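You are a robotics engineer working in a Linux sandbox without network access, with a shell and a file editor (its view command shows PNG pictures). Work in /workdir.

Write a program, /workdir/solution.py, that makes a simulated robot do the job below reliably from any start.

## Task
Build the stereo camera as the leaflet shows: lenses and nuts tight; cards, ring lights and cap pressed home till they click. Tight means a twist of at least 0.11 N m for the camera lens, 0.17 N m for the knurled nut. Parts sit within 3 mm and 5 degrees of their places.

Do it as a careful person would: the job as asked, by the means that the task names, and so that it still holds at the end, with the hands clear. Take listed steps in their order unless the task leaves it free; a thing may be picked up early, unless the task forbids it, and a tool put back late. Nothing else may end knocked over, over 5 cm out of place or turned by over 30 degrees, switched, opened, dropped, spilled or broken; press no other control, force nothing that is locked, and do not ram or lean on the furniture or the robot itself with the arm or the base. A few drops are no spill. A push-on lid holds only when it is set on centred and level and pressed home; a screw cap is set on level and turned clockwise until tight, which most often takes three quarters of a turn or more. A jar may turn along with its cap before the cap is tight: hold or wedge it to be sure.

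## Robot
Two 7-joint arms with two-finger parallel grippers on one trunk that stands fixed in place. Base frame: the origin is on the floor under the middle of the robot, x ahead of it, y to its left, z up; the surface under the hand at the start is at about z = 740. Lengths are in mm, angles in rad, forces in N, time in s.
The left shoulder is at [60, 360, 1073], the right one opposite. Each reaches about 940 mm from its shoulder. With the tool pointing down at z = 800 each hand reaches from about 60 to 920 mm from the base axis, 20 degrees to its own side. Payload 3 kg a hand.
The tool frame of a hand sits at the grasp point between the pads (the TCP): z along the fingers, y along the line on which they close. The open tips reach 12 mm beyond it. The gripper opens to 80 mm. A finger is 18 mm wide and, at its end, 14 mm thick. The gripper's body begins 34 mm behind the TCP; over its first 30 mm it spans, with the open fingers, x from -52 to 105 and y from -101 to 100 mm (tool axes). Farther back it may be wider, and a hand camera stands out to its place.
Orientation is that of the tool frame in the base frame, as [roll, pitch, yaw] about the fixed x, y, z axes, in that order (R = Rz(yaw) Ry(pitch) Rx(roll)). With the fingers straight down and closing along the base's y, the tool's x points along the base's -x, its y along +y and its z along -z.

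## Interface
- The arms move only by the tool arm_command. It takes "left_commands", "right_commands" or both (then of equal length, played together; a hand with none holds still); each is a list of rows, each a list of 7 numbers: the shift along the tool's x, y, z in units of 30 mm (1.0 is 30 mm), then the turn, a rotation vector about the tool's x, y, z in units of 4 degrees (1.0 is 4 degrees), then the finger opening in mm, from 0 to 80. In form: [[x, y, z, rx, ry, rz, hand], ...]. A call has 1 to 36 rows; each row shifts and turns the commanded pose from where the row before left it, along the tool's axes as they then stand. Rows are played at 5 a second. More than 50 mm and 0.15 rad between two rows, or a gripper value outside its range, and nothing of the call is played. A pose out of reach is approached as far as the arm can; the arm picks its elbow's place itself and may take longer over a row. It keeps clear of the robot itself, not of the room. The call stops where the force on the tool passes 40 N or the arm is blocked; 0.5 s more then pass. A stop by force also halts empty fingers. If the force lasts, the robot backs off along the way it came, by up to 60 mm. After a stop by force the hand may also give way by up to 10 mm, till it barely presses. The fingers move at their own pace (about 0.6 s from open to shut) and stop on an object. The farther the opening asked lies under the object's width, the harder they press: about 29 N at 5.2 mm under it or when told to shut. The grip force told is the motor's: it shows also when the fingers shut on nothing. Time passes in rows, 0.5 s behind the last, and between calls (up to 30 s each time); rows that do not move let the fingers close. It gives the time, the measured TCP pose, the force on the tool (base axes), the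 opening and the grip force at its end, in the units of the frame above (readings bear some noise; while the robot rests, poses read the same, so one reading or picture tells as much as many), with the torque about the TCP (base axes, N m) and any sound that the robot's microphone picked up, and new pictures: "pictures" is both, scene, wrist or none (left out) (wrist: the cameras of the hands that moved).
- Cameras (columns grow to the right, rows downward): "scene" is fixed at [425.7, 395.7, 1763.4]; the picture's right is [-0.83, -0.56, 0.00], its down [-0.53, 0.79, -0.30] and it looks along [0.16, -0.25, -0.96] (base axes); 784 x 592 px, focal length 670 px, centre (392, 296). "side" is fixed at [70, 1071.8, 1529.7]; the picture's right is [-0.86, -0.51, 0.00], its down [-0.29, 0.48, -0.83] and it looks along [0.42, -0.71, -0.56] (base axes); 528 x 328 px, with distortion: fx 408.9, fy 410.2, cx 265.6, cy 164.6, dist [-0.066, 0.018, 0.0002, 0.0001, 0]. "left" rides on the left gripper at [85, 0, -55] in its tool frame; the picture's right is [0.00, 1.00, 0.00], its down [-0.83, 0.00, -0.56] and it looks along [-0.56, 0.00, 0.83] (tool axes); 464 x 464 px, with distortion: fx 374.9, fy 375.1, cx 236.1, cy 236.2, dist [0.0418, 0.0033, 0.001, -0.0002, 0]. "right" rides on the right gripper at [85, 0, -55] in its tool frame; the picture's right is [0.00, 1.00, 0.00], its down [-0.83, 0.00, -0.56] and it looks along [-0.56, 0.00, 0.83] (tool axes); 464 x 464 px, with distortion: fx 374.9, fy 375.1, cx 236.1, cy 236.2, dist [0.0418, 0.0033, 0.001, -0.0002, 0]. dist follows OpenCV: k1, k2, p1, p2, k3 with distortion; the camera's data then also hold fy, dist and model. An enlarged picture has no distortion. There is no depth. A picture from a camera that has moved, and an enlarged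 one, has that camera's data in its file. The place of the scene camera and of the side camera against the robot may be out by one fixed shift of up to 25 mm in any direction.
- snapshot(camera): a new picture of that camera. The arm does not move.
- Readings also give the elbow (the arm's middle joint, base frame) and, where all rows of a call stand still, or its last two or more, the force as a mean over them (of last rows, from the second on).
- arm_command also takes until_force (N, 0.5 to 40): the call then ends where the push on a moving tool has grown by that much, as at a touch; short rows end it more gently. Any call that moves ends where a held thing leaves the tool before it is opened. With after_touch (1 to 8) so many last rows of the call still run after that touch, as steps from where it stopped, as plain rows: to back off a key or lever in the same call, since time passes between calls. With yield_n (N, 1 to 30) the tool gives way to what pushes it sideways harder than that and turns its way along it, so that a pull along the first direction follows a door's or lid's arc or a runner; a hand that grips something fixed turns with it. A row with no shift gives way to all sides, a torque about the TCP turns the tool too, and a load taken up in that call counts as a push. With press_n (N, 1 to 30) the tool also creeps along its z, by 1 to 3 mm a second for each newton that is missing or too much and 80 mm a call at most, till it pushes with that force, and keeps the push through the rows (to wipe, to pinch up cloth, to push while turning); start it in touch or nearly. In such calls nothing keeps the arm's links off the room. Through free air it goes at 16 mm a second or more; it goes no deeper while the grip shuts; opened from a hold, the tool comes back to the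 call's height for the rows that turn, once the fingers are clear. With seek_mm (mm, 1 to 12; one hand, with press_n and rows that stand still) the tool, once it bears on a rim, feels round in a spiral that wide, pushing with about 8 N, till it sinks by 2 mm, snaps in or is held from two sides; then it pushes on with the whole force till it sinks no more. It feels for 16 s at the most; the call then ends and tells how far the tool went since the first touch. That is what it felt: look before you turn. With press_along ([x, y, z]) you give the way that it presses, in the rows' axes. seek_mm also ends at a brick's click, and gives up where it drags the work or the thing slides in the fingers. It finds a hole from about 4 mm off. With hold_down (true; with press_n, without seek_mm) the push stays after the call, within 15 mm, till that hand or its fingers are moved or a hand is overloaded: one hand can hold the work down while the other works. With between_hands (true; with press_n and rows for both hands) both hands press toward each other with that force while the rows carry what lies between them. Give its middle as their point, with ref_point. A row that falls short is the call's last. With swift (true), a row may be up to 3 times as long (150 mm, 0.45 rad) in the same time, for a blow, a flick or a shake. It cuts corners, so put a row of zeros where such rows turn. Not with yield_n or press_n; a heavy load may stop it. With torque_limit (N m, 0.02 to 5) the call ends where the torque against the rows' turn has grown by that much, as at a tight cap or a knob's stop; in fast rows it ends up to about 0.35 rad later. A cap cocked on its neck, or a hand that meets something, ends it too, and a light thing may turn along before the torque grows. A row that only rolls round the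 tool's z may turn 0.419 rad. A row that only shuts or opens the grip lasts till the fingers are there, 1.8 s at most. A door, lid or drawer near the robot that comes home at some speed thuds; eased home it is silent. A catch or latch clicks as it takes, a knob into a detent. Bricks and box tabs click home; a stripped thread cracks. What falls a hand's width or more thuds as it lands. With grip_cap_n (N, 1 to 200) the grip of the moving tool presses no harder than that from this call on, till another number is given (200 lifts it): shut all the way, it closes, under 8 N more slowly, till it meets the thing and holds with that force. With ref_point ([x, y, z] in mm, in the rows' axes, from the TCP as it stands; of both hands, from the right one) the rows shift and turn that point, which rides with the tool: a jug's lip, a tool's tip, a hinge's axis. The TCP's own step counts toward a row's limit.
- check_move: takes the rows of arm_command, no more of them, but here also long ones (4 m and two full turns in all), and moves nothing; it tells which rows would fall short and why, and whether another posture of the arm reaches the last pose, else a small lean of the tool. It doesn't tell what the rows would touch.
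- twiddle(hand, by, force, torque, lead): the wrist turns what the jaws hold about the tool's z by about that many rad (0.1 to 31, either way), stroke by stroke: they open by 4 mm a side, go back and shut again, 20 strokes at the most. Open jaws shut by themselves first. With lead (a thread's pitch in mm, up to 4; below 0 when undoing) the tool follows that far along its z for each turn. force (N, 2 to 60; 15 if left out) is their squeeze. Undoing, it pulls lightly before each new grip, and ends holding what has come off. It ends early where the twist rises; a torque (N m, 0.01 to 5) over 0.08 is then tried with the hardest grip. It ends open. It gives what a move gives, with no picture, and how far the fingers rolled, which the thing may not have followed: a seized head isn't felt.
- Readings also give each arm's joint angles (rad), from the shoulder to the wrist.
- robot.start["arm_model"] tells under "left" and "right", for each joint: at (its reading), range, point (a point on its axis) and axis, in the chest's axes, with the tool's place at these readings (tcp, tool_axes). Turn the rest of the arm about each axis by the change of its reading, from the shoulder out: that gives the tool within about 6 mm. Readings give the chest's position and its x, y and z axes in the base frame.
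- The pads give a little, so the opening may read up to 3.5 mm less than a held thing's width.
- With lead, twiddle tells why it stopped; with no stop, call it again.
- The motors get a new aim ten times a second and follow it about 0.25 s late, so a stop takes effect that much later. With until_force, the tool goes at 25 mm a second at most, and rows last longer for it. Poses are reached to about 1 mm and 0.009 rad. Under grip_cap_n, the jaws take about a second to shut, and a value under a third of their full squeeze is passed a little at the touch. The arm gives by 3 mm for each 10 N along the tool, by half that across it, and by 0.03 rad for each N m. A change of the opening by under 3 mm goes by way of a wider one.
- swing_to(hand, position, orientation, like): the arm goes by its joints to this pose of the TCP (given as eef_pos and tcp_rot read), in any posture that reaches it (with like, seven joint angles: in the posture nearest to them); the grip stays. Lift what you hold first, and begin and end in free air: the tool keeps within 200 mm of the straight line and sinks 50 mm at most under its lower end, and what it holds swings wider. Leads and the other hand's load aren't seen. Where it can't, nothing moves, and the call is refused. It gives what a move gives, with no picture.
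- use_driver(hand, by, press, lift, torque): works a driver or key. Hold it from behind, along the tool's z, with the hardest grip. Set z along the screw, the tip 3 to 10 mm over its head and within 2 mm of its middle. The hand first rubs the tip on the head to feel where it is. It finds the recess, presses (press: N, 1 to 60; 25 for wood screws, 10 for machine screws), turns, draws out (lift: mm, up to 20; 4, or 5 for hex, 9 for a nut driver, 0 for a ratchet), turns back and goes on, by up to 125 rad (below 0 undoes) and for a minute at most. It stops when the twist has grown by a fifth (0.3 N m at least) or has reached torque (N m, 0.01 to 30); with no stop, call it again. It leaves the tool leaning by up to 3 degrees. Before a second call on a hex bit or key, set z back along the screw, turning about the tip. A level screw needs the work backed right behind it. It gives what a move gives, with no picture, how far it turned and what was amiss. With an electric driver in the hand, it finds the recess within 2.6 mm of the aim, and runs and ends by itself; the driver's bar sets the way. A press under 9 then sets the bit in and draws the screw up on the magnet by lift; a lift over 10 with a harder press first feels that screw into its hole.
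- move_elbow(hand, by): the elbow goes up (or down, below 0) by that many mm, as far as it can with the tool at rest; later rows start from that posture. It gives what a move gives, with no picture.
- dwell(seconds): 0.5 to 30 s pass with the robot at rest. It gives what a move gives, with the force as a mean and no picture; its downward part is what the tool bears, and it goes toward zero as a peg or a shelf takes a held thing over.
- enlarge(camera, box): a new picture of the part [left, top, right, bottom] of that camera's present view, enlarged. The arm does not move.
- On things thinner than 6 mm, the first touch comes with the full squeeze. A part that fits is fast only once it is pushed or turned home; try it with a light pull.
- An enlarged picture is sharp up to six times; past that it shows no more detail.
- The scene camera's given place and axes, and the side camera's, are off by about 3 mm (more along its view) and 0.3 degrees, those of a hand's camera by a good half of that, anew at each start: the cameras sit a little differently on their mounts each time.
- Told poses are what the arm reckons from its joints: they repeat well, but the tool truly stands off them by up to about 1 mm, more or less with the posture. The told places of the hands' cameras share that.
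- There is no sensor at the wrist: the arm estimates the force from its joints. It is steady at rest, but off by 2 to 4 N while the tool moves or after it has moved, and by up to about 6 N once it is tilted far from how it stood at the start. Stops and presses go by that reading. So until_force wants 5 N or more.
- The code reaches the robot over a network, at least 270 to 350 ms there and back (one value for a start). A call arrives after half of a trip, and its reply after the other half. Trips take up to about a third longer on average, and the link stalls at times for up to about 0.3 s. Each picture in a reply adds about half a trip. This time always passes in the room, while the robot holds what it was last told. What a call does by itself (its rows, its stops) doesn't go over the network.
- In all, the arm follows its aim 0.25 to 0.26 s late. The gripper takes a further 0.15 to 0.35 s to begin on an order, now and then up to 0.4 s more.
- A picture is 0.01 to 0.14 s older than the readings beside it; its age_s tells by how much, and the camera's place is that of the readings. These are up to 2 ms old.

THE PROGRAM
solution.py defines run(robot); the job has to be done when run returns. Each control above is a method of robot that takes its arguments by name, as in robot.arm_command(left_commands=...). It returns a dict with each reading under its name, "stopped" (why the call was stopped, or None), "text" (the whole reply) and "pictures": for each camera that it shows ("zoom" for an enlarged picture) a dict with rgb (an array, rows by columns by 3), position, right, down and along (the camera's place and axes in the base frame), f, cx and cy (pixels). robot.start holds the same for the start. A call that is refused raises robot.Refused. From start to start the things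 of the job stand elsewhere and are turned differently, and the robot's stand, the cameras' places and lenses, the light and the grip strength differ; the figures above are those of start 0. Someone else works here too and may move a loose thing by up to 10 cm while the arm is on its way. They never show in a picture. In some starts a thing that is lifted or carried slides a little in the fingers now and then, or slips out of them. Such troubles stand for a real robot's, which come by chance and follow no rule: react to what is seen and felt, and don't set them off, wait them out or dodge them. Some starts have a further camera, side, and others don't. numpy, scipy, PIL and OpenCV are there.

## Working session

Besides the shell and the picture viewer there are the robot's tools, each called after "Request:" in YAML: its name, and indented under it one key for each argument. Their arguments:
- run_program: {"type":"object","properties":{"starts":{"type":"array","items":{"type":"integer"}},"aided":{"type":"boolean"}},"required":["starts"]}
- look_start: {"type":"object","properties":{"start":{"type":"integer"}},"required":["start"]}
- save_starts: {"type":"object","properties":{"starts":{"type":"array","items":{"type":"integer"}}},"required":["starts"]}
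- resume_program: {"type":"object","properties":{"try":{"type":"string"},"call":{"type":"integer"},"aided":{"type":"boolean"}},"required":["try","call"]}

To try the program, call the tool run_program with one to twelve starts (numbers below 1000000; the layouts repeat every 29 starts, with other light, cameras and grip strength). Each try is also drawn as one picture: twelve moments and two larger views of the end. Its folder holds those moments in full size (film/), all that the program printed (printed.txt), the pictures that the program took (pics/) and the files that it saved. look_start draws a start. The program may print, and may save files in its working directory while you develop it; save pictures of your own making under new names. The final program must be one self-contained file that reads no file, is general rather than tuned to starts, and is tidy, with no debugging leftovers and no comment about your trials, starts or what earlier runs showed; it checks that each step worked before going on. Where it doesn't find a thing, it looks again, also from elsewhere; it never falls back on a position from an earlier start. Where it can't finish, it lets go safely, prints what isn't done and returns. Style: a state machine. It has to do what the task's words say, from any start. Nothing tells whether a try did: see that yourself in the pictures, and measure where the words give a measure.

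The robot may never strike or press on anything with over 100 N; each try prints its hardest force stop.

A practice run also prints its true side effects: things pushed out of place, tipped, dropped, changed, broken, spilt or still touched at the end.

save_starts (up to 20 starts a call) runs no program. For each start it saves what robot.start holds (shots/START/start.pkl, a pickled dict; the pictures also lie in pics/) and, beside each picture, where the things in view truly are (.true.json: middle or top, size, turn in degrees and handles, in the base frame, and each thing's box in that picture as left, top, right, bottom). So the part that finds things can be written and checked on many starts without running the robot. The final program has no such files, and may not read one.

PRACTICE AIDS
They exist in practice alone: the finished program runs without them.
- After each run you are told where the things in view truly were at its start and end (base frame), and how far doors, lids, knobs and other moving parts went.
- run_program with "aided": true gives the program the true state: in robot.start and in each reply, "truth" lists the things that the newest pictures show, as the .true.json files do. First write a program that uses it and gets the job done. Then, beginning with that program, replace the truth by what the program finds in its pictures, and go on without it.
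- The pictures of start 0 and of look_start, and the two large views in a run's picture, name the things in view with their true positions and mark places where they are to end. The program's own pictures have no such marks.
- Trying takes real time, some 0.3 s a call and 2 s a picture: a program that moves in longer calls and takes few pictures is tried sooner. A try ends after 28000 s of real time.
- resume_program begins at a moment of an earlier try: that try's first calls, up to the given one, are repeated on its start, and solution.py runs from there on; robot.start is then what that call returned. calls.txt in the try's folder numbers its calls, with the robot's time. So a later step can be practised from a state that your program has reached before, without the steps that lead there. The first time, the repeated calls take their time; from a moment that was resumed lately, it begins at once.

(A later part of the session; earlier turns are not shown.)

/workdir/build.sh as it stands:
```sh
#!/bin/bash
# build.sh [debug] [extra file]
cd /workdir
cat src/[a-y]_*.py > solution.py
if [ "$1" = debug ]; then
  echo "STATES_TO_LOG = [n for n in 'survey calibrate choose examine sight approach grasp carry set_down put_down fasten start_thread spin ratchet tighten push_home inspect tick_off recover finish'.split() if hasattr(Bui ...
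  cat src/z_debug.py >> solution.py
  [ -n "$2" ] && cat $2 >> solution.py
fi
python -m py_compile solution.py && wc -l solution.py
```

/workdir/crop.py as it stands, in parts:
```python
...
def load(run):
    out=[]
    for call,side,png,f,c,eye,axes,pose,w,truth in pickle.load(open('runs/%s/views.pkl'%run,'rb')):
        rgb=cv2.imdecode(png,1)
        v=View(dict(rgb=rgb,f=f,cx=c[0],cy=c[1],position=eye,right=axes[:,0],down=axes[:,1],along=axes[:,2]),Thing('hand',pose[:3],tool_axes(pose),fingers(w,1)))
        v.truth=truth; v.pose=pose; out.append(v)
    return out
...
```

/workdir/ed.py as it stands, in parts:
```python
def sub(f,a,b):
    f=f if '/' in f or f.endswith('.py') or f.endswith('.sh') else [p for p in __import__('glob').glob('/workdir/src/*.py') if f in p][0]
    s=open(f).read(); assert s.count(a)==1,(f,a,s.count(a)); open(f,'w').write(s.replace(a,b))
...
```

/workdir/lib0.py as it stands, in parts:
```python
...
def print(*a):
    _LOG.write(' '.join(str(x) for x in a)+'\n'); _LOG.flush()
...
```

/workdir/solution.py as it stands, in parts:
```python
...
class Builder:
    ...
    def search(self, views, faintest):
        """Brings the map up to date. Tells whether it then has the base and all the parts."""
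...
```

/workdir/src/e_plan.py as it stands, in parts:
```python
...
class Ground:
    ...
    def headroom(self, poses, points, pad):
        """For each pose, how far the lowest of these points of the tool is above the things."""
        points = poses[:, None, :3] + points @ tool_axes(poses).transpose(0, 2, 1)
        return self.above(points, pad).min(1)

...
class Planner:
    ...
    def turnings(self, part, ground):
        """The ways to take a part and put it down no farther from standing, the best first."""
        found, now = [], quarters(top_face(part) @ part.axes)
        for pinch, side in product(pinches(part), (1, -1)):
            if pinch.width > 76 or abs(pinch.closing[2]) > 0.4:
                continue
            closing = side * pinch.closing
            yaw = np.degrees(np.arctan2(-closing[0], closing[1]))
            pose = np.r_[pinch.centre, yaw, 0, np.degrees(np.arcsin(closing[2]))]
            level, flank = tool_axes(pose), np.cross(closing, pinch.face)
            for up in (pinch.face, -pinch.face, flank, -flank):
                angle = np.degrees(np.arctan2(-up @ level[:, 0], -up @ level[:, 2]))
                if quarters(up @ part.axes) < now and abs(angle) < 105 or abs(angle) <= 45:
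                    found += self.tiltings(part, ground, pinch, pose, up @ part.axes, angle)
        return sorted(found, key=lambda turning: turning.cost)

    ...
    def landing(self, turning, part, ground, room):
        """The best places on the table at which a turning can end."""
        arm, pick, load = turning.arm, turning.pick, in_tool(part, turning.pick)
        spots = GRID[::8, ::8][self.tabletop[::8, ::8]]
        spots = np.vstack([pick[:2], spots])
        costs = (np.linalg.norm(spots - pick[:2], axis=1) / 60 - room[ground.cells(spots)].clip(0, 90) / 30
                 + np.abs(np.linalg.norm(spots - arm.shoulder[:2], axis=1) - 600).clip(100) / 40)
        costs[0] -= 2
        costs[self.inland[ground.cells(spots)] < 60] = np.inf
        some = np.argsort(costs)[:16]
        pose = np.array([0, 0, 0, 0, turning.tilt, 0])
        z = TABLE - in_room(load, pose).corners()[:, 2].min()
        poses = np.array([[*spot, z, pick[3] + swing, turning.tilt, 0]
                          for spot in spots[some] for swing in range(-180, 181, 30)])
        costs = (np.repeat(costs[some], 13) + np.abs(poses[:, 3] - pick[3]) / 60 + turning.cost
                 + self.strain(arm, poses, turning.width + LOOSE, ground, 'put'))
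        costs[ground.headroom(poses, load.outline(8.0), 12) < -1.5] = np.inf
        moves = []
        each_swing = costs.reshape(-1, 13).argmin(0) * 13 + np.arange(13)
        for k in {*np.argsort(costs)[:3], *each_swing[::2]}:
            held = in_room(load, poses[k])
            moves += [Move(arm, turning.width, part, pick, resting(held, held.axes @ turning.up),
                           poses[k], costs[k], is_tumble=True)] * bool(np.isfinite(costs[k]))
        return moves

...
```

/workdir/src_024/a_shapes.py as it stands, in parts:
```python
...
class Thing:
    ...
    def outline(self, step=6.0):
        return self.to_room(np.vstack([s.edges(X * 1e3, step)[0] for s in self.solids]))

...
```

Request:
run_program:
  starts: [0,1,8,17]
  aided: true

```text
start 0: the program ran to its end; ended at 216 s after 115 calls; force stops 0; side effects: none; picture: runs/027_start0/film.png
truly, at the start (base frame, mm): camera base middle [559.0, 181.0, 752.0], turned 89.0 degrees; camera cube middle [592.0, 382.0, 759.0], turned 149.0 degrees; camera cube middle [844.0, 499.0, 759.0], turned -112.0 degrees; pattern projector middle [831.0, 428.0, 771.0], turned -128.0 degrees; camera hood middle [774.0, 221.0, 782.0], turned -113.0 degrees; lens filter middle [802.0, -45.0, 747.0], turned -93.0 degrees; lens filter middle [702.0, -49.0, 747.0], turned 156.0 degrees; image card middle [725.0, 410.0, 769.0], turned -90.0 degrees; power card middle [725.0, 470.0, 769.0], turned -90.0 degrees; camera lens middle [605.0, -233.0, 755.0], turned -65.0 degrees; camera lens middle [752.0, -197.0, 755.0], turned 3.0 degrees; knurled nut middle [572.0, 481.0, 748.0], turned 138.0 degrees; ring light middle [538.0, -28.0, 749.0], turned -76.0 degrees; knurled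 nut middle [659.0, 308.0, 748.0], turned -15.0 degrees; ring light middle [491.0, -152.0, 749.0], turned -33.0 degrees; projector cap middle [646.0, -2.0, 747.0], turned 78.0 degrees
truly, at the end (base frame, mm): camera base middle [559.0, 181.0, 752.0], turned 89.0 degrees; camera cube middle [592.0, 382.0, 759.0], turned 149.0 degrees; camera cube middle [844.0, 499.0, 759.0], turned -112.0 degrees; pattern projector middle [831.0, 428.0, 771.0], turned -128.0 degrees; camera hood middle [728.0, 247.0, 789.0], turned 77.0 degrees; lens filter middle [802.0, -45.0, 747.0], turned -93.0 degrees; lens filter middle [702.0, -49.0, 747.0], turned 156.0 degrees; image card middle [724.0, 418.0, 768.0], turned -90.0 degrees; power card middle [725.0, 470.0, 769.0], turned -90.0 degrees; camera lens middle [605.0, -233.0, 755.0], turned -65.0 degrees; camera lens middle [752.0, -197.0, 755.0], turned 3.0 degrees; knurled nut middle [572.0, 481.0, 748.0], turned 138.0 degrees; ring light middle [538.0, -28.0, 749.0], turned -76.0 degrees; knurled nut middle [659.0, 308.0, 748.0], turned -15.0 degrees; ring light middle [491.0, -152.0, 749.0], turned -33.0 degrees; projector cap middle [646.0, -2.0, 747.0], turned 78.0 degrees
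Setback: there is no way to fetch a hood
Setback: there is no way to fetch a hood
Setback: there is no way to fetch a hood
Setback: there is no way to fetch a hood
Not done: hood
Not done: green card
Not done: blue card
Not done: projector
Not done: cube
Not done: cube
Not done: lens
Not done: lens
Not done: nut
Not done: nut
Not done: filter
Not done: filter
Not done: ring light
Not done: ring light
Not done: cap

start 1: the program ran to its end; ended at 367 s after 161 calls; force stops 0; side effects: none; picture: runs/027_start1/film.png
truly, at the start (base frame, mm): camera base middle [579.0, 223.0, 752.0], turned -87.0 degrees; camera cube middle [739.0, 367.0, 759.0], turned 5.0 degrees; camera cube middle [534.0, 567.0, 759.0], turned 133.0 degrees; pattern projector middle [539.0, 668.0, 771.0], turned 151.0 degrees; camera hood middle [720.0, 2.0, 782.0], turned -91.0 degrees; lens filter middle [818.0, 131.0, 747.0], turned -40.0 degrees; lens filter middle [519.0, -41.0, 747.0], turned -117.0 degrees; image card middle [725.0, 460.0, 769.0], turned -90.0 degrees; power card middle [725.0, 520.0, 769.0], turned -90.0 degrees; camera lens middle [826.0, 33.0, 755.0], turned 159.0 degrees; camera lens middle [456.0, 168.0, 755.0], turned 81.0 degrees; knurled nut middle [484.0, 420.0, 748.0], turned 57.0 degrees; ring light middle [782.0, -244.0, 749.0], turned -115.0 degrees; knurled nut middle [694.0, 584.0, 748.0], turned 165.0 degrees; ring light middle [523.0, -132.0, 749.0], turned 70.0 degrees; projector cap middle [705.0, -215.0, 747.0], turned 65.0 degrees
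truly, at the end (base frame, mm): camera base middle [579.0, 223.0, 752.0], turned -87.0 degrees; camera cube middle [739.0, 367.0, 759.0], turned 5.0 degrees; camera cube middle [534.0, 567.0, 759.0], turned 133.0 degrees; pattern projector middle [539.0, 668.0, 771.0], turned 151.0 degrees; camera hood middle [629.0, -238.0, 782.0], turned -165.0 degrees; lens filter middle [818.0, 131.0, 747.0], turned -40.0 degrees; lens filter middle [519.0, -41.0, 747.0], turned -117.0 degrees; image card middle [725.0, 460.0, 769.0], turned -90.0 degrees; power card middle [725.0, 520.0, 769.0], turned -90.0 degrees; camera lens middle [826.0, 33.0, 755.0], turned 159.0 degrees; camera lens middle [456.0, 168.0, 755.0], turned 81.0 degrees; knurled nut middle [484.0, 420.0, 748.0], turned 57.0 degrees; ring light middle [783.0, -247.0, 749.0], turned -116.0 degrees; knurled nut middle [694.0, 584.0, 748.0], turned 165.0 degrees; ring light middle [523.0, -132.0, 749.0], turned 70.0 degrees; projector cap middle [705.0, -215.0, 747.0], turned 65.0 degrees
Not done: hood
Not done: green card
Not done: blue card
Not done: projector
Not done: cube
Not done: cube
Not done: lens
Not done: lens
Not done: nut
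Not done: nut
Not done: filter
Not done: filter
Not done: ring light
Not done: ring light
Not done: cap

start 8: the program ran to its end; ended at 259 s after 121 calls; force stops 0; side effects: none; picture: runs/027_start8/film.png
truly, at the start (base frame, mm): camera base middle [614.0, -142.0, 752.0], turned -94.0 degrees; camera cube middle [624.0, 348.0, 759.0], turned -110.0 degrees; camera cube middle [520.0, 47.0, 759.0], turned -130.0 degrees; pattern projector middle [538.0, 282.0, 771.0], turned 38.0 degrees; camera hood middle [771.0, 80.0, 782.0], turned 78.0 degrees; lens filter middle [510.0, -438.0, 747.0], turned 97.0 degrees; lens filter middle [552.0, -381.0, 747.0], turned -16.0 degrees; image card middle [725.0, 260.0, 769.0], turned -90.0 degrees; power card middle [725.0, 320.0, 769.0], turned -90.0 degrees; camera lens middle [782.0, -344.0, 755.0], turned -113.0 degrees; camera lens middle [745.0, -226.0, 755.0], turned 177.0 degrees; knurled nut middle [522.0, 170.0, 748.0], turned 152.0 degrees; ring light middle [507.0, -53.0, 749.0], turned 25.0 degrees; knurled nut middle [735.0, 405.0, 748.0], turned 177.0 degrees; ring light middle [808.0, -280.0, 749.0], turned 178.0 degrees; projector cap middle [699.0, -347.0, 747.0], turned -3.0 degrees
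truly, at the end (base frame, mm): camera base middle [614.0, -142.0, 752.0], turned -94.0 degrees; camera cube middle [624.0, 348.0, 759.0], turned -110.0 degrees; camera cube middle [520.0, 47.0, 759.0], turned -130.0 degrees; pattern projector middle [538.0, 282.0, 771.0], turned 38.0 degrees; camera hood middle [686.0, 72.0, 782.0], turned 116.0 degrees; lens filter middle [510.0, -438.0, 747.0], turned 97.0 degrees; lens filter middle [552.0, -381.0, 747.0], turned -16.0 degrees; image card middle [725.0, 260.0, 769.0], turned -90.0 degrees; power card middle [725.0, 320.0, 769.0], turned -90.0 degrees; camera lens middle [782.0, -344.0, 755.0], turned -113.0 degrees; camera lens middle [745.0, -226.0, 755.0], turned 177.0 degrees; knurled nut middle [522.0, 170.0, 748.0], turned 152.0 degrees; ring light middle [507.0, -53.0, 749.0], turned 25.0 degrees; knurled nut middle [735.0, 405.0, 748.0], turned 177.0 degrees; ring light middle [808.0, -280.0, 749.0], turned 178.0 degrees; projector cap middle [699.0, -347.0, 747.0], turned -3.0 degrees
Not done: hood
Not done: green card
Not done: blue card
Not done: projector
Not done: cube
Not done: cube
Not done: lens
Not done: lens
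Not done: nut
Not done: nut
Not done: filter
Not done: filter
Not done: ring light
Not done: ring light
Not done: cap

start 17: the program ran to its end; ended at 499 s after 238 calls; force stops 0; side effects: none; picture: runs/027_start17/film.png
truly, at the start (base frame, mm): camera base middle [606.0, 1.0, 752.0], turned -95.0 degrees; camera cube middle [559.0, 297.0, 759.0], turned 48.0 degrees; camera cube middle [582.0, 236.0, 759.0], turned -160.0 degrees; pattern projector middle [565.0, 360.0, 771.0], turned 126.0 degrees; camera hood middle [733.0, -84.0, 782.0], turned -82.0 degrees; lens filter middle [537.0, -355.0, 747.0], turned -18.0 degrees; lens filter middle [845.0, -134.0, 747.0], turned 87.0 degrees; image card middle [725.0, 260.0, 769.0], turned -90.0 degrees; power card middle [725.0, 320.0, 769.0], turned -90.0 degrees; camera lens middle [481.0, 15.0, 755.0], turned -170.0 degrees; camera lens middle [499.0, -426.0, 755.0], turned -156.0 degrees; knurled nut middle [611.0, 423.0, 748.0], turned 15.0 degrees; ring light middle [455.0, -102.0, 749.0], turned -143.0 degrees; knurled nut middle [830.0, 145.0, 748.0], turned -66.0 degrees; ring light middle [807.0, -327.0, 749.0], turned 61.0 degrees; projector cap middle [607.0, -361.0, 747.0], turned -38.0 degrees
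truly, at the end (base frame, mm): camera base middle [606.0, 1.0, 752.0], turned -95.0 degrees; camera cube middle [559.0, 297.0, 759.0], turned 48.0 degrees; camera cube middle [582.0, 236.0, 759.0], turned -160.0 degrees; pattern projector middle [565.0, 360.0, 771.0], turned 126.0 degrees; camera hood middle [762.0, -169.0, 767.0], turned -115.0 degrees; lens filter middle [537.0, -355.0, 747.0], turned -18.0 degrees; lens filter middle [858.0, -203.0, 747.0], turned -42.0 degrees; image card middle [725.0, 260.0, 769.0], turned -90.0 degrees; power card middle [725.0, 320.0, 769.0], turned -90.0 degrees; camera lens middle [481.0, 15.0, 755.0], turned -170.0 degrees; camera lens middle [499.0, -426.0, 755.0], turned -156.0 degrees; knurled nut middle [611.0, 423.0, 748.0], turned 15.0 degrees; ring light middle [455.0, -102.0, 749.0], turned -143.0 degrees; knurled nut middle [831.0, 146.0, 748.0], turned -65.0 degrees; ring light middle [807.0, -327.0, 749.0], turned 61.0 degrees; projector cap middle [607.0, -361.0, 747.0], turned -38.0 degrees
Setback: the hood has left the fingers
Setback: there is no way to fetch a hood
Setback: there is no way to fetch a hood
Setback: there is no way to fetch a hood
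Setback: there is no way to fetch a hood
Not done: hood
Not done: green card
Not done: blue card
Not done: projector
Not done: cube
Not done: cube
Not done: lens
Not done: lens
Not done: nut
Not done: nut
Not done: filter
Not done: filter
Not done: ring light
Not done: ring light
Not done: cap
```

```bash
cd /workdir && for s in 0 1 8 17; do echo "--- $s"; grep -E "^(R |!!|end|   (plan|identify|likeliest|STALE))" runs/027_start$s/log.txt | cut -c1-230; done
```

```text
--- 0
   plan left hood step 53.8 [774.5, 220.05, 805.0, -112.79, 0.0, 0.0] -> [559.22, 180.46, 817.0, -91.33, 0.0, 0.0] cost 0.28 cpu 0.15
R standing 1 46.2
R lay left [770.2, 221.86, 832.46, 157.21, 55.0, 0.0] [739.51, 243.61, 771.67, 17.07, -35.0, 0.0]
   identify hood sure 0.95 [788.35, 259.42, 767.0] lean 90 guess [787.74, 258.42, 767.0] truth [788.0, 259.0, 767.0] yaw 107.0 tilt 90 foot 740.0
   plan left hood tumble 21.8 [739.51, 244.76, 769.0, -163.29, 46.0, 0.0] -> [739.51, 244.76, 837.08, -193.29, -22.0, 0.0] cost 28.45 cpu 0.15
   identify hood sure 0.89 [727.7, 247.33, 789.35] lean 23 guess [756.3, 240.79, 782.0] truth [728.0, 247.0, 789.0] yaw 77.0 tilt 24 foot 740.0
!! choose Setback there is no way to fetch a hood 
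   identify green card sure 0.88 [723.81, 417.35, 768.11] lean 23 guess [724.49, 424.09, 769.0] truth [724.0, 418.0, 768.0] yaw -90.0 tilt 24 foot 744.0
!! choose Setback there is no way to fetch a hood 
!! choose Setback there is no way to fetch a hood 
!! choose Setback there is no way to fetch a hood 
end 215.7 0
--- 1
   plan left hood step 53.8 [720.99, 0.2, 805.0, -90.71, 0.0, 0.0] -> [578.18, 221.98, 817.0, -86.72, 0.0, 0.0] cost 0.15 cpu 0.16
R standing 1 46.1
R lay left [716.32, 0.26, 832.46, -180.71, 55.0, 0.0] [744.25, -10.68, 771.67, -95.93, -35.0, 0.0]
   identify hood sure 0.91 [739.28, -61.51, 767.0] lean 90 guess [739.04, -60.86, 767.0] truth [739.0, -61.0, 767.0] yaw -7.0 tilt 90 foot 740.0
   plan left hood tumble 21.8 [745.88, -10.95, 769.0, 82.57, 46.0, 0.0] -> [745.88, -10.95, 837.08, 22.57, -22.0, 0.0] cost 32.73 cpu 0.17
   identify hood sure 0.91 [757.31, -6.92, 782.0] lean 0 guess [729.95, -17.57, 782.0] truth [757.0, -7.0, 782.0] yaw -68.0 tilt 0 foot 740.0
   plan left hood step 53.8 [757.31, -6.92, 805.0, -68.03, 0.0, 0.0] -> [578.18, 221.98, 817.0, -86.72, 0.0, 0.0] cost 1.5 cpu 0.12
R standing 2 134.9
R lay right [756.55, -7.22, 833.18, 21.97, -40.0, 0.0] [542.9, -306.5, 767.82, 166.96, 50.0, 0.0]
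   identify hood sure 0.91 [593.69, -318.82, 767.0] lean 90 guess [592.76, -318.05, 767.0] truth [593.0, -319.0, 767.0] yaw 77.0 tilt 90 foot 740.0
R ear [662.39, -196.08, 767.0, 77.07, 0.0, 0.0] [596.0, -264.0, 767.0, 17.07, -0.0, 0.0]
   identify hood sure 0.86 [455.41, -266.14, 767.0] lean 90 guess [455.35, -265.87, 767.0] truth [454.0, -266.0, 767.0] yaw 17.0 tilt 90 foot 740.0
   plan right hood tumble 21.8 [440.36, -217.43, 769.0, 107.17, 46.0, -0.0] -> [532.0, -264.0, 837.08, 107.17, -22.0, 0.0] cost 30.95 cpu 0.23
   identify hood sure 0.80 [540.91, -291.47, 782.0] lean 0 guess [537.09, -280.48, 782.0] truth [541.0, -291.0, 782.0] yaw 18.0 tilt 0 foot 740.0
   plan right hood step 53.8 [540.91, -291.47, 805.0, 17.68, 0.0, 0.0] -> [578.18, 221.98, 817.0, 93.28, 0.0, 0.0] cost 1.02 cpu 0.12
R standing 3 261.1
R lay right [541.15, -292.25, 833.18, 107.68, -40.0, 0.0] [566.84, -300.12, 767.82, -164.55, 50.0, 0.0]
   identify hood sure 0.95 [617.59, -285.63, 767.0] lean 90 guess [616.17, -286.48, 767.0] truth [617.0, -286.0, 767.0] yaw 106.0 tilt 90 foot 740.0
   plan left hood tumble 41.6 [548.14, -227.31, 769.0, -164.23, 46.0, 0.0] -> [548.14, -227.31, 837.08, -74.23, -22.0, 0.0] cost 34.83 cpu 0.23
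   identify hood sure 0.88 [628.84, -238.48, 782.0] lean 0 guess [615.63, -190.33, 782.0] truth [629.0, -238.0, 782.0] yaw -165.0 tilt 0 foot 740.0
   plan right hood step 53.8 [628.84, -238.48, 805.0, 14.61, 0.0, 0.0] -> [578.18, 221.98, 817.0, 93.28, 0.0, 0.0] cost 1.04 cpu 0.11
R standing 4 360.5
end 367.1 0
--- 8
   plan left hood step 53.8 [772.1, 79.7, 805.0, -101.84, 0.0, 0.0] -> [614.42, -143.0, 817.0, -94.51, 0.0, 0.0] cost 0.38 cpu 0.17
R standing 1 46.0
R lay left [767.53, 80.65, 832.46, -191.84, 55.0, 0.0] [782.43, 39.0, 771.67, -24.77, -35.0, 0.0]
   identify hood sure 0.91 [829.16, 18.15, 767.0] lean 90 guess [828.24, 17.87, 767.0] truth [828.0, 19.0, 767.0] yaw -115.0 tilt 90 foot 740.0
   plan right hood tumble 21.8 [782.91, 39.61, 769.0, 155.11, 46.0, -0.0] -> [782.91, 39.61, 837.08, 35.11, -22.0, 0.0] cost 32.48 cpu 0.25
   identify hood sure 0.60 [827.58, 54.69, 782.0] lean 0 guess [768.8, 29.69, 782.0] truth [821.0, 63.0, 782.0] yaw 122.0 tilt 0 foot 740.0
   plan left hood relocate 21.8 [827.58, 54.69, 832.18, -42.8, -10.0, 0.0] -> [724.0, 64.0, 832.18, -42.8, -10.0, 0.0] cost 15.43 cpu 0.49
   plan left hood step 53.8 [725.33, 64.29, 805.0, -57.99, 0.0, 0.0] -> [614.42, -143.0, 817.0, -94.51, 0.0, 0.0] cost 0.06 cpu 0.13
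R standing 2 161.0
R lay right [724.64, 63.85, 833.18, 32.01, -40.0, 0.0] [769.45, 38.86, 767.82, 150.51, 50.0, 0.0]
   plan left hood step 53.8 [722.95, 66.55, 805.0, -57.96, 0.0, 0.0] -> [614.42, -143.0, 817.0, -94.51, 0.0, 0.0] cost 0.06 cpu 0.12
R standing 3 168.8
R lay left [719.0, 64.07, 832.46, -147.96, 55.0, 0.0] [763.12, 151.8, 771.67, -94.22, -35.0, 0.0]
   identify hood sure 0.83 [759.38, 100.15, 767.0] lean 90 guess [759.4, 101.49, 767.0] truth [759.0, 101.0, 767.0] yaw 176.0 tilt 90 foot 740.0
   plan left hood tumble 41.6 [688.6, 156.36, 769.0, 85.46, 36.0, 0.0] -> [688.6, 156.36, 835.53, 25.46, -27.0, 0.0] cost 37.69 cpu 0.08
   identify hood sure 0.80 [687.12, 71.25, 782.0] lean 0 guess [701.78, 79.57, 782.0] truth [686.0, 72.0, 782.0] yaw 116.0 tilt 0 foot 740.0
   plan left hood step 53.8 [687.12, 71.25, 805.0, -64.51, 0.0, 0.0] -> [614.42, -143.0, 817.0, -94.51, 0.0, 0.0] cost 0.04 cpu 0.12
R standing 4 249.7
end 258.5 0
--- 17
   plan right hood step 53.8 [733.69, -85.2, 805.0, 98.49, 0.0, 0.0] -> [607.03, 1.87, 817.0, 84.96, 0.0, 0.0] cost 0.13 cpu 0.16
R standing 1 46.9
R lay right [729.07, -85.89, 832.46, 188.49, 55.0, 0.0] [653.46, -324.31, 771.67, 80.14, -35.0, 0.0]
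   identify hood sure 0.91 [663.14, -274.3, 767.0] lean 90 guess [662.09, -274.6, 767.0] truth [662.0, -275.0, 767.0] yaw 170.0 tilt 90 foot 740.0
   plan right hood tumble 21.8 [654.44, -324.54, 769.0, -99.83, 46.0, -0.0] -> [654.44, -324.54, 837.08, 20.17, -22.0, 0.0] cost 30.28 cpu 0.16
   identify hood sure 0.84 [675.72, -318.04, 782.0] lean 0 guess [638.25, -330.49, 782.0] truth [674.0, -318.0, 782.0] yaw -69.0 tilt 0 foot 740.0
   plan right hood step 53.8 [675.72, -318.04, 805.0, 110.76, 0.0, 0.0] -> [607.03, 1.87, 817.0, 84.96, 0.0, 0.0] cost 0.23 cpu 0.13
R standing 2 130.1
R lay right [671.35, -319.69, 832.46, -159.24, 55.0, 0.0] [711.31, -189.52, 771.67, 31.6, -35.0, 0.0]
   identify hood sure 0.77 [755.37, -164.2, 767.0] lean 90 guess [754.28, -163.09, 767.0] truth [754.0, -165.0, 767.0] yaw 122.0 tilt 90 foot 740.0
R ear [717.59, -28.7, 767.0, -58.11, 0.0, 0.0] [724.0, 24.0, 767.0, 61.89, -0.0, 0.0]
   identify hood sure 0.93 [821.04, 120.3, 781.05] lean 91 guess [822.45, 124.46, 767.0] truth [821.0, 120.0, 781.0] yaw -118.0 tilt 90 foot 733.0
   plan right hood tumble 4.8 [723.32, 20.77, 762.89, 62.07, -12.0, 0.64] -> [724.0, -8.0, 767.0, -57.93, -4.08, 0.0] cost 47.24 cpu 0.61
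   identify hood sure 0.80 [763.59, -143.72, 767.0] lean 90 guess [762.2, -143.37, 767.0] truth [762.0, -144.0, 767.0] yaw 122.0 tilt 90 foot 740.0
   plan right hood tumble 21.8 [721.03, -170.48, 769.0, 32.16, -34.0, 0.0] -> [721.03, -170.48, 835.09, 122.16, 28.0, 0.0] cost 34.39 cpu 0.14
   identify hood sure 0.82 [706.25, -145.25, 787.6] lean 14 guess [709.41, -151.99, 782.0] truth [705.0, -146.0, 787.0] yaw -148.0 tilt 14 foot 740.0
   plan right hood tumble 53.8 [707.87, -147.76, 799.71, 32.44, 0.0, 13.83] -> [707.87, -147.76, 794.47, 62.44, 0.28, 0.0] cost 3.49 cpu 0.1
   identify hood sure 0.86 [708.75, -149.53, 782.0] lean 0 guess [707.83, -147.83, 782.0] truth [707.0, -150.0, 782.0] yaw -118.0 tilt 0 foot 740.0
   plan right hood step 53.8 [708.75, -149.53, 805.0, 62.45, 0.0, 0.0] -> [607.03, 1.87, 817.0, 84.96, 0.0, 0.0] cost 0.02 cpu 0.12
R standing 3 341.6
R lay right [709.48, -149.91, 833.18, 152.45, -40.0, 0.0] [713.7, -59.51, 767.82, 138.66, 50.0, 0.0]
!! carry Setback the hood has left the fingers 
   identify hood sure 0.89 [763.94, -168.62, 767.0] lean 90 guess [752.21, -158.86, 782.0] truth [762.0, -169.0, 767.0] yaw -115.0 tilt 90 foot 740.0
   identify filter sure 0.97 [859.03, -202.53, 747.1] lean 0 guess [860.4, -202.79, 747.1] truth [858.0, -203.0, 747.0] yaw -42.0 tilt 0 foot 740.0
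!! choose Setback there is no way to fetch a hood 
!! choose Setback there is no way to fetch a hood 
!! choose Setback there is no way to fetch a hood 
!! choose Setback there is no way to fetch a hood 
end 498.2 0
```

```bash
cd /workdir && export OMP_NUM_THREADS=1 && python - <<'E'
from ed import *
f='src/e_plan.py'
sub(f,"abs(pinch.closing[2]) > 0.4","abs(pinch.closing[2]) > 0.5")
sub(f,"""        moves = []
        each_swing""","""        if part.is_long:        # it may settle well to one side
            costs += 8 * (ground.headroom(poses, load.outline(20.0), 60) < -1.5)
        moves = []
        each_swing""")
E
./build.sh debug && timeout 560 python t13.py 2 0 1 2 3 4 5 6 7 8 9 2>&1 | cut -c1-220 | grep -c STEP; for s in 7 14 18; do echo "--- $s"; grep -n -E "^(!!|end)" runs/024_start$s/log.txt | cut -c1-200; done; cat brief.sh why.sh
```

```text
2358 solution.py
18
--- 7
260:!! grasp Setback the fingers did not get hold of the lens 
372:!! carry Setback the lens has left the fingers 
407:!! examine Setback the lens is not where it was thought to be 
452:!! carry Setback the lens has left the fingers 
974:end 1263.6 15
--- 14
260:!! set_down Setback the lens does not go in 
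741:end 1018.8 15
--- 18
479:!! carry Setback the nut has left the fingers 
522:!! grasp Setback the fingers did not get hold of the nut 
557:!! examine Setback the nut is not where it was thought to be 
748:!! carry Setback the ring light has left the fingers 
903:end 1149.6 15
#!/bin/bash
# brief.sh run from_time to_time [width]
awk -v a=$2 -v b=$3 '/^== /{t=$3} t>=a && t<=b' runs/$1/log.txt | sed -E 's/ q \[[^]]*\]//; s/; the commanded pose.*//; s/ \((left|right) hand\)//; s/, /,/g; s/^ +/ /' | cut -c1-${4:-200}
#!/bin/bash
# why.sh run [before] [n]: context before the first n setbacks
grep -m${3:-1} -B${2:-8} "^!!" runs/$1/log.txt | cut -c1-${4:-230}
```

```bash
cd /workdir && f() { sed -n "$2,$3p" runs/$1/log.txt | sed -E 's/ q \[[^]]*\]//; s/; the commanded pose.*//; s/ \((left|right) hand\)//; s/, /,/g; s/^ +/ /' | cut -c1-210; }; f 024_start7 251 260; echo; f 024_start14 243 275; echo; f 024_start18 500 522
```

```text
== approach 213.5 5
 . 114 217.7 l 11  [419.2,570.3,1040.3] F [2.1,1.1,-1.5] Tz 0.08 w 37.6 0.1 
 . 115 220.3 r 8  [775.4,-260.4,843.8] F [0.6,1.3,-0.1] Tz 0.08 w 42.6 0.1 
 look 29 [775.4,-260.4,843.8,59.68,-0.29,0.03]
 fit approach lens 1 score 0.96 n 175 moved [0.11,1.43,0.0] [0.0,0.0,0.0] at [774.82,-258.7,740.0] 0.0 truth [775.0,-258.0,755.0] yaw 79.0 tilt 0 foot 740.0
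== grasp 220.3 5
 . 118 222.9 r 4  [775.4,-259.4,791.4] F [0.9,0.5,1.0] Tz 0.07 w 42.6 0.1 
 . 119 224.6 r 4 {'until': 10} [775.3,-259.2,772.0] F [0.4,0.1,2.0] Tz -0.07 w 42.6 0.0 
 . 120 226.0 r 2 {'grip_': 200} [775.3,-259.3,772.0] F [-0.4,-0.5,1.8] Tz -0.07 w 25.4 0.1 
!! grasp Setback the fingers did not get hold of the lens 

 fit best_fit lens 1 score 0.61 n 138 moved [0.31,-0.83,-0.24] [0.0,0.0,-0.0] at [589.86,93.46,833.86] 58.6 truth [590.0,93.0,850.0] yaw 77.0 tilt 0 foot 834.0
 fit best_fit lens 1 score 0.60 n 139 moved [0.45,-1.1,-0.15] [-0.19,-0.1,0.0] at [590.0,93.19,833.96] 58.6 truth [590.0,93.0,850.0] yaw 77.0 tilt 0 foot 834.0
 fit best_fit lens 1 score 0.60 n 140 moved [-0.16,0.01,2.99] [-2.54,-1.39,-0.0] at [589.4,94.3,831.1] 58.6 truth [590.0,93.0,850.0] yaw 77.0 tilt 0 foot 834.0
 fit best_fit lens 1 score 0.60 n 140 moved [-0.68,1.02,1.94] [-2.66,-1.45,-0.0] at [588.88,95.31,830.04] 58.6 truth [590.0,93.0,850.0] yaw 77.0 tilt 0 foot 834.0
 fit best_fit lens 1 score 0.26 n 145 moved [0.3,-0.1,2.84] [-0.82,-0.45,0.0] at [589.86,94.19,821.94] 58.6 truth [590.0,93.0,850.0] yaw 77.0 tilt 0 foot 834.0
 fit best_fit lens 1 score 0.49 n 149 moved [-2.26,3.91,5.94] [-5.61,-3.07,0.0] at [587.29,98.2,825.04] 58.5 truth [590.0,93.0,850.0] yaw 77.0 tilt 0 foot 834.0
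 fit best_fit base 6 score 0.86 n 481 moved [0.24,0.4,0.0] [0.0,0.0,-0.19] at [585.44,169.03,740.0] 93.5 truth [585.0,169.0,752.0] yaw 94.0 tilt 0 foot 740.0
 fit best_fit base 6 score 0.86 n 481 moved [0.24,0.41,0.0] [0.0,0.0,-0.2] at [585.44,169.03,740.0] 93.5 truth [585.0,169.0,752.0] yaw 94.0 tilt 0 foot 740.0
 fit locate_assembly base 6 score 0.86 n 481 moved [-0.0,0.02,-0.04] [0.0,0.0,-0.01] at [585.44,169.05,739.96] 93.5 truth [585.0,169.0,752.0] yaw 94.0 tilt 0 foot 740.0
 fit locate_assembly cube 1 score 0.93 n 236 moved [-0.37,0.23,0.0] [0.0,0.0,-0.0] at [589.61,94.42,751.96] 93.5 truth [589.0,94.0,771.0] yaw 4.0 tilt 0 foot 752.0
== set_down 222.0 5
 . 114 224.7 r 2  [589.4,95.7,848.7] F [0.9,0.0,2.4] Tz -0.01 w 29.2 14.2 
 . 115 226.2 r 1  [589.4,95.7,848.3] F [1.4,-0.3,2.0] Tz -0.04 w 28.9 24.2 
 . 116 227.8 r 4 {'until': 9} [588.8,94.7,829.8] F [0.4,1.9,3.0] Tz -0.05 w 28.9 23.6 
 . 117 230.1 r 8 {'until': 6} [590.3,96.4,823.0] F [-0.7,0.4,3.2] Tz 0.0 w 28.9 24.2 ["stopped in row 7: force
 . 118 232.0 r 5 {'until': 12} [590.8,96.4,822.9] F [-2.7,-0.3,3.5] Tz -0.08 w 28.9 24.2 ["stopped in row 5: force
 . 119 239.5 r 33 {'press': 3} [589.9,95.6,822.4] F [-1.1,-0.4,3.1] Tz 0.08 w 28.9 23.6 
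!! set_down Setback the lens does not go in 
== recover 239.5 5
 . 120 241.3 l 3  [419.2,571.2,1038.4] F [1.0,0.4,1.8] Tz 0.05 w 45.6 0.0 
== carry 241.3 5
 . 121 243.5 r 7  [589.7,93.8,865.9] F [-0.8,1.1,-1.7] Tz 0.05 w 28.9 23.7 
 look 29 [589.7,93.8,865.9,118.87,-0.0,-0.32]
 fit best_fit lens 1 score 0.59 n 137 moved [-0.17,-0.07,0.05] [0.0,0.0,0.0] at [590.01,92.98,832.72] 58.9 truth [590.0,93.0,848.0] yaw 77.0 tilt 0 foot 833.0
 fit best_fit lens 1 score 0.59 n 137 moved [-0.15,-0.11,0.11] [0.03,0.01,-0.0] at [590.03,92.94,832.77] 58.9 truth [590.0,93.0,848.0] yaw 77.0 tilt 0 foot 833.0
 fit best_fit lens 1 score 0.57 n 137 moved [-0.31,0.26,3.81] [-2.58,-1.41,0.0] at [589.86,93.32,830.48] 58.8 truth [590.0,93.0,848.0] yaw 77.0 tilt 0 foot 833.0
 fit best_fit lens 1 score 0.59 n 138 moved [-1.2,1.9,2.29] [-2.42,-1.33,0.0] at [588.97,94.96,828.96] 58.8 truth [590.0,93.0,848.0] yaw 77.0 tilt 0 foot 833.0
 fit best_fit lens 1 score 0.26 n 145 moved [-0.04,0.29,3.83] [-0.53,-0.29,0.0] at [590.13,93.35,821.5] 58.9 truth [590.0,93.0,848.0] yaw 77.0 tilt 0 foot 833.0
 fit best_fit lens 1 score 0.27 n 147 moved [-0.95,1.83,2.53] [-0.34,-0.19,-0.0] at [589.22,94.89,820.2] 58.9 truth [590.0,93.0,848.0] yaw 77.0 tilt 0 foot 833.0
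 fit best_fit base 6 score 0.88 n 474 moved [0.17,-0.25,0.0] [0.0,0.0,0.05] at [585.6,168.8,740.0] 93.5 truth [585.0,169.0,752.0] yaw 94.0 tilt 0 foot 740.0
 fit best_fit base 6 score 0.88 n 474 moved [0.17,-0.25,0.0] [0.0,0.0,0.05] at [585.6,168.8,740.0] 93.5 truth [585.0,169.0,752.0] yaw 94.0 tilt 0 foot 740.0
 fit locate_assembly base 6 score 0.89 n 474 moved [-0.01,0.0,-0.02] [0.0,0.0,0.0] at [585.6,168.8,739.98] 93.5 truth [585.0,169.0,752.0] yaw 94.0 tilt 0 foot 740.0
 fit locate_assembly cube 1 score 0.90 n 237 moved [-0.15,0.2,0.0] [0.0,0.0,-0.0] at [589.68,94.37,751.98] 93.5 truth [589.0,94.0,771.0] yaw 4.0 tilt 0 foot 752.0

 found [('base',615,-29,-96),('ring ',742,-292,0),('ring ',812,-118,0),('filte',507,-237,0),('filte',819,55,0),('cap',801,-29,0),('nut?',507,-153,0),('leafl',953,96,5),('holde',725,339,90)] missing []
== calibrate 670.2 9
 mounts [0.26,-0.23,-0.87,0.01,0.03,0.02] [1.15,-0.61,-0.74,-0.03,-0.05,-0.06]
== choose 670.2 9
== examine 670.2 9
 . 239 676.7 r 17  [505.7,-153.5,844.5] F [0.3,-1.0,1.1] Tz -0.08 w 28.5 0.0 
 look 51 [505.7,-153.5,844.5,209.91,-0.06,-0.09]
 . 241 679.8 r 9  [506.3,-153.4,844.6] F [-0.5,0.5,0.8] Tz -0.02 w 28.5 0.1 
 look 52 [506.3,-153.4,844.6,94.86,0.17,0.21]
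 . 243 682.8 r 9  [506.0,-153.4,844.4] F [-0.3,-1.2,0.3] Tz -0.05 w 28.5 0.1 
 look 53 [506.0,-153.4,844.4,-20.03,0.17,0.03]
 identify nut sure 0.80 [507.21,-152.59,748.1] lean 0 guess [506.67,-153.44,748.0] truth [507.0,-153.0,748.0] yaw -51.0 tilt 0 foot 740.0
== choose 682.8 9
 plan right nut step 24.2 [507.21,-152.59,757.33,57.9,-26.0,0.0] -> [599.9,-169.57,774.01,121.87,-26.0,0.0] cost 8.69 cpu 0.1
== approach 682.8 9
 . 245 688.1 r 9  [506.7,-152.9,847.2] F [0.5,-0.2,0.5] Tz -0.13 w 37.5 0.0 
 look 54 [506.7,-152.9,847.2,58.06,-25.9,0.08]
 fit approach nut 1 score 0.84 n 74 moved [0.26,0.04,0.0] [0.0,0.0,0.0] at [507.47,-152.54,740.1] 137.9 truth [507.0,-153.0,748.0] yaw -51.0 tilt 0 foot 740.0
== grasp 688.1 9
 . 248 690.5 r 4  [506.3,-152.2,777.1] F [1.1,-1.3,1.5] Tz -0.06 w 37.5 0.1 
 . 249 692.1 r 4 {'until': 10} [506.6,-152.6,757.6] F [0.0,-1.5,1.4] Tz -0.06 w 37.5 0.1 
 . 250 693.7 r 2 {'grip_': 200} [506.6,-152.7,757.7] F [-0.1,-1.7,1.1] Tz -0.09 w 20.5 0.0 
!! grasp Setback the fingers did not get hold of the nut 
```

```bash
cd /workdir && ./build.sh && awk 'length>100{print FILENAME": "FNR": "length}' src/[a-y]*.py | wc -l; awk 'length>100{print FILENAME":"FNR": "$0}' src/[a-y]*.py; python -m pyflakes solution.py 2>&1 | head; python - <<'E'
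import ast,re,collections
s=open('/workdir/solution.py').read()
names=collections.Counter(re.findall(r'[A-Za-z_][A-Za-z_0-9]*',s))
print([n for n,c in names.items() if c==1 and re.search(r'(def|class) %s\b|^%s\b|\b%s =' % (n,n,n),s,re.M)])
E
```

```text
2280 solution.py
49
src/a_shapes.py:134:     chips = [block('black', 10.2, 11.2, z, z + 11.2, y=y) for z in (15.3, 31.5) for y in (-8.6, 8.6)]
src/a_shapes.py:161:              block('black', 204, 48, 5, 70), *window(0, 90, 13, 20), tube('yellow', 20, 78, 84, 0, 13),
src/b_vision.py:131:         fraction = np.clip(0.5 * (after - before) / np.maximum(2 * peak - before - after, 1e-6), -1, 1)
src/c_survey.py:17:     'base': ('grey', 'black', 'green', 'blue'), 'hood': ('yellow', 'gold'), 'green card': ('green',),
src/c_survey.py:19:     'cube': ('red',), 'filter': ('purple',), 'cap': ('orange',), 'nut': ('grey',), 'lens': ('black',),
src/c_survey.py:21: SYMMETRY = {'base': 360, 'hood': 180, 'green card': 180, 'blue card': 180, 'projector': 180, 'cube': 90}
src/c_survey.py:65:             labels[cv2.resize(hand, labels.shape[::-1], interpolation=cv2.INTER_NEAREST) > 0] = HIDDEN
src/c_survey.py:110:             off = (own - [length, width]).max(2) if is_long else np.linalg.norm(own, axis=2) - length
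src/c_tumbled.py:109:     sides = [unit(Z - along * along[2])] if thing.is_round else [*thing.axes.T[:2], *-thing.axes.T[:2]]
src/c_tumbled.py:121:     merit = cv2.GaussianBlur(np.maximum(total, 0) / np.maximum(seen, 1.5), (0, 0), half[1] / CELL / 2)
src/c_tumbled.py:194:         twist = wrap(np.degrees(np.arctan2(change[:, 1, 0], change[:, 0, 0])), SYMMETRY.get(kind, 1))
src/c_tumbled.py:199:     for _, middle, axes in tries[:3] + [improve(middle, axes @ turn(Y, 180), strides * np.repeat([0.5, 0.2], 3))]:
src/c_tumbled.py:202:         thing, score, count = settle(guess.placed(middle - axes @ guess.bounds.centre, axes), views, scene)
src/c_tumbled.py:204:         found.append(((score - 0.3) * count * np.clip(area / max(most, 1), 0, 1), score, area, thing))
src/d_arm.py:106:         """For each pose: how far the arm is stretched, how far its wrist is twisted, where that is."""
src/d_arm.py:115:         bend = ((stretch ** 2 + FOREARM ** 2 - UPPER_ARM ** 2) / (2 * stretch * FOREARM)).clip(-1, 1)
src/d_arm.py:194:         """Whether the joints that turn about the arm's length have drifted far from their middle."""
src/d_arm.py:219:         hand = Thing('hand', pose[:3], tool_axes(pose), fingers(float(self.reading('grip_width')), 1))
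src/e_plan.py:82:         grid = np.array(list(product(*(np.linspace(-1, 1, int(2 * h / step) + 2) for h in solid.half))))
src/e_plan.py:106:             cv2.fillConvexPoly(self.heights, cv2.convexHull(cells[:, ::-1].copy()), hull[:, 2].max())
src/e_plan.py:246:             yield Pinch(width, part.axes[:, 0], along, collar + 3 * steps * along, foot + 2 * Z, along)
src/e_plan.py:275:             if part.lean > 4 or is_on_base and part.kind != seat.kind and part.position[2] > TABLE + 6:
src/e_plan.py:308:             costs[open_] += (np.where(clear, 0, np.inf) + 2 * (ground.headroom(poses, tips, 8) < -0.5)
src/e_plan.py:340:                 for cost, pose in self.holds(arm, GRIPS[seat.kind][0], seat, ground, 'seat').values()]
src/e_plan.py:375:             places += [(cost, *spot, yaw) for cost, spot in zip(costs[margin > 22], spots[margin > 22])]
src/e_plan.py:462:         triples = [(tilt, tilt - angle - np.sign(tilt - angle) * fall, fall) for tilt, fall in pairs]
src/e_plan.py:469:         poses[:, :3] += axes[:, :, 2] * np.minimum((axes[:, :, 2] @ corners.T).min(1) + 30, 0)[:, None]
src/e_plan.py:475:         poses[:, :3] += vertical * BARE_TABLE.shortfall(landing, pinch.width + LOOSE).clip(0)[:, None]
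src/e_plan.py:486:             found += [Turning(arm, pinch.width - 0.2, picks[k], second[k], up, not fall[k], strains[k])
src/e_plan.py:495:         costs = (np.linalg.norm(spots - pick[:2], axis=1) / 60 - room[ground.cells(spots)].clip(0, 90) / 30
src/e_plan.py:525:         return [Move(arm, turning.width, part, turning.pick, seat, pose, turning.cost + cost - 12, True)
src/f_build.py:13: TAPS = [(1.6, 0), (-1.6, 0), (0, 1.4), (0, -1.4), (1.6, 1.4), (-1.6, -1.4), (1.6, -1.4), (-1.6, 1.4),
src/f_build.py:18:                'right': [(620, -340, 1150, 0, 20), (740, -160, 1100, 0, 0), (620, -100, 1150, 0, 20)]}
src/f_build.py:19: OTHER_VIEWS = {'left': [(720, 620, 1060, 30, 15), (790, 380, 1060, -90, 15), (770, 160, 1060, -90, 15),
src/f_build.py:21:                'right': [(720, -400, 1060, -30, 15), (790, -300, 1060, 90, 15), (770, -130, 1060, 90, 15),
src/f_build.py:101:         count = int(max(np.linalg.norm(change[:2]) / pace[0], np.linalg.norm(change[3:]) / pace[1])) + 1
src/f_build.py:171:             ways = [slide(along, sideways), slide(Z, upward), swivel(across, degrees), slide(across, 0.7)]
src/f_build.py:206:         model = standing(anchor.kind, 0, 0, 0, anchor.position[2]) if anchor else standing('base', 0, 0)
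src/f_build.py:222:         """Looks for missing parts as they stand at first. Once one may have fallen, that is a guess."""
src/f_build.py:236:             if kind == 'holder' and len(cards) == 2 and 45 < np.linalg.norm(cards[1] - cards[0]) < 75:
src/f_build.py:252:             views += [self.look_from(arm, [*place, 0]) for arm in self.arms for place in places[arm.side]]
src/f_build.py:295:         twists = np.array([55, 0, -55]) if is_far else np.mean(arm.twist_range) + np.array([115, 0, -115])
src/f_build.py:446:         arm.grip(max(self.move.width + LOOSE, arm.opening)).wait().to_height(arm.pose[2] + 24, (8, 2))
src/f_build.py:454:             self.let_go(standing(held.kind, *held.position[:2], held.yaw, move.target.position[2]), PRESUMED)
src/f_build.py:470:         return self.push_home if SEATINGS[move.part.kind].clicks and not arm.clicked else self.inspect
src/f_build.py:476:         touch = np.r_[[*move.target.position[:2], move.target.corners()[:, 2].max()] - tip, move.place[3:]]
src/f_build.py:523:         """Goes on in firm strokes that begin slowly, till twice running one meets the full twist."""
src/f_build.py:530:             is_tight = arm.to(screwed(move.place, 21), CREEP).wait().play(torque_limit=thread.torque)
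src/f_build.py:548:         score, _ = fit([view], [part], without(self.scene, move.target), [slide(Z, 3), slide(across, 1)])
python3.13: No module named pyflakes
['Lengths', '__post_init__']
```

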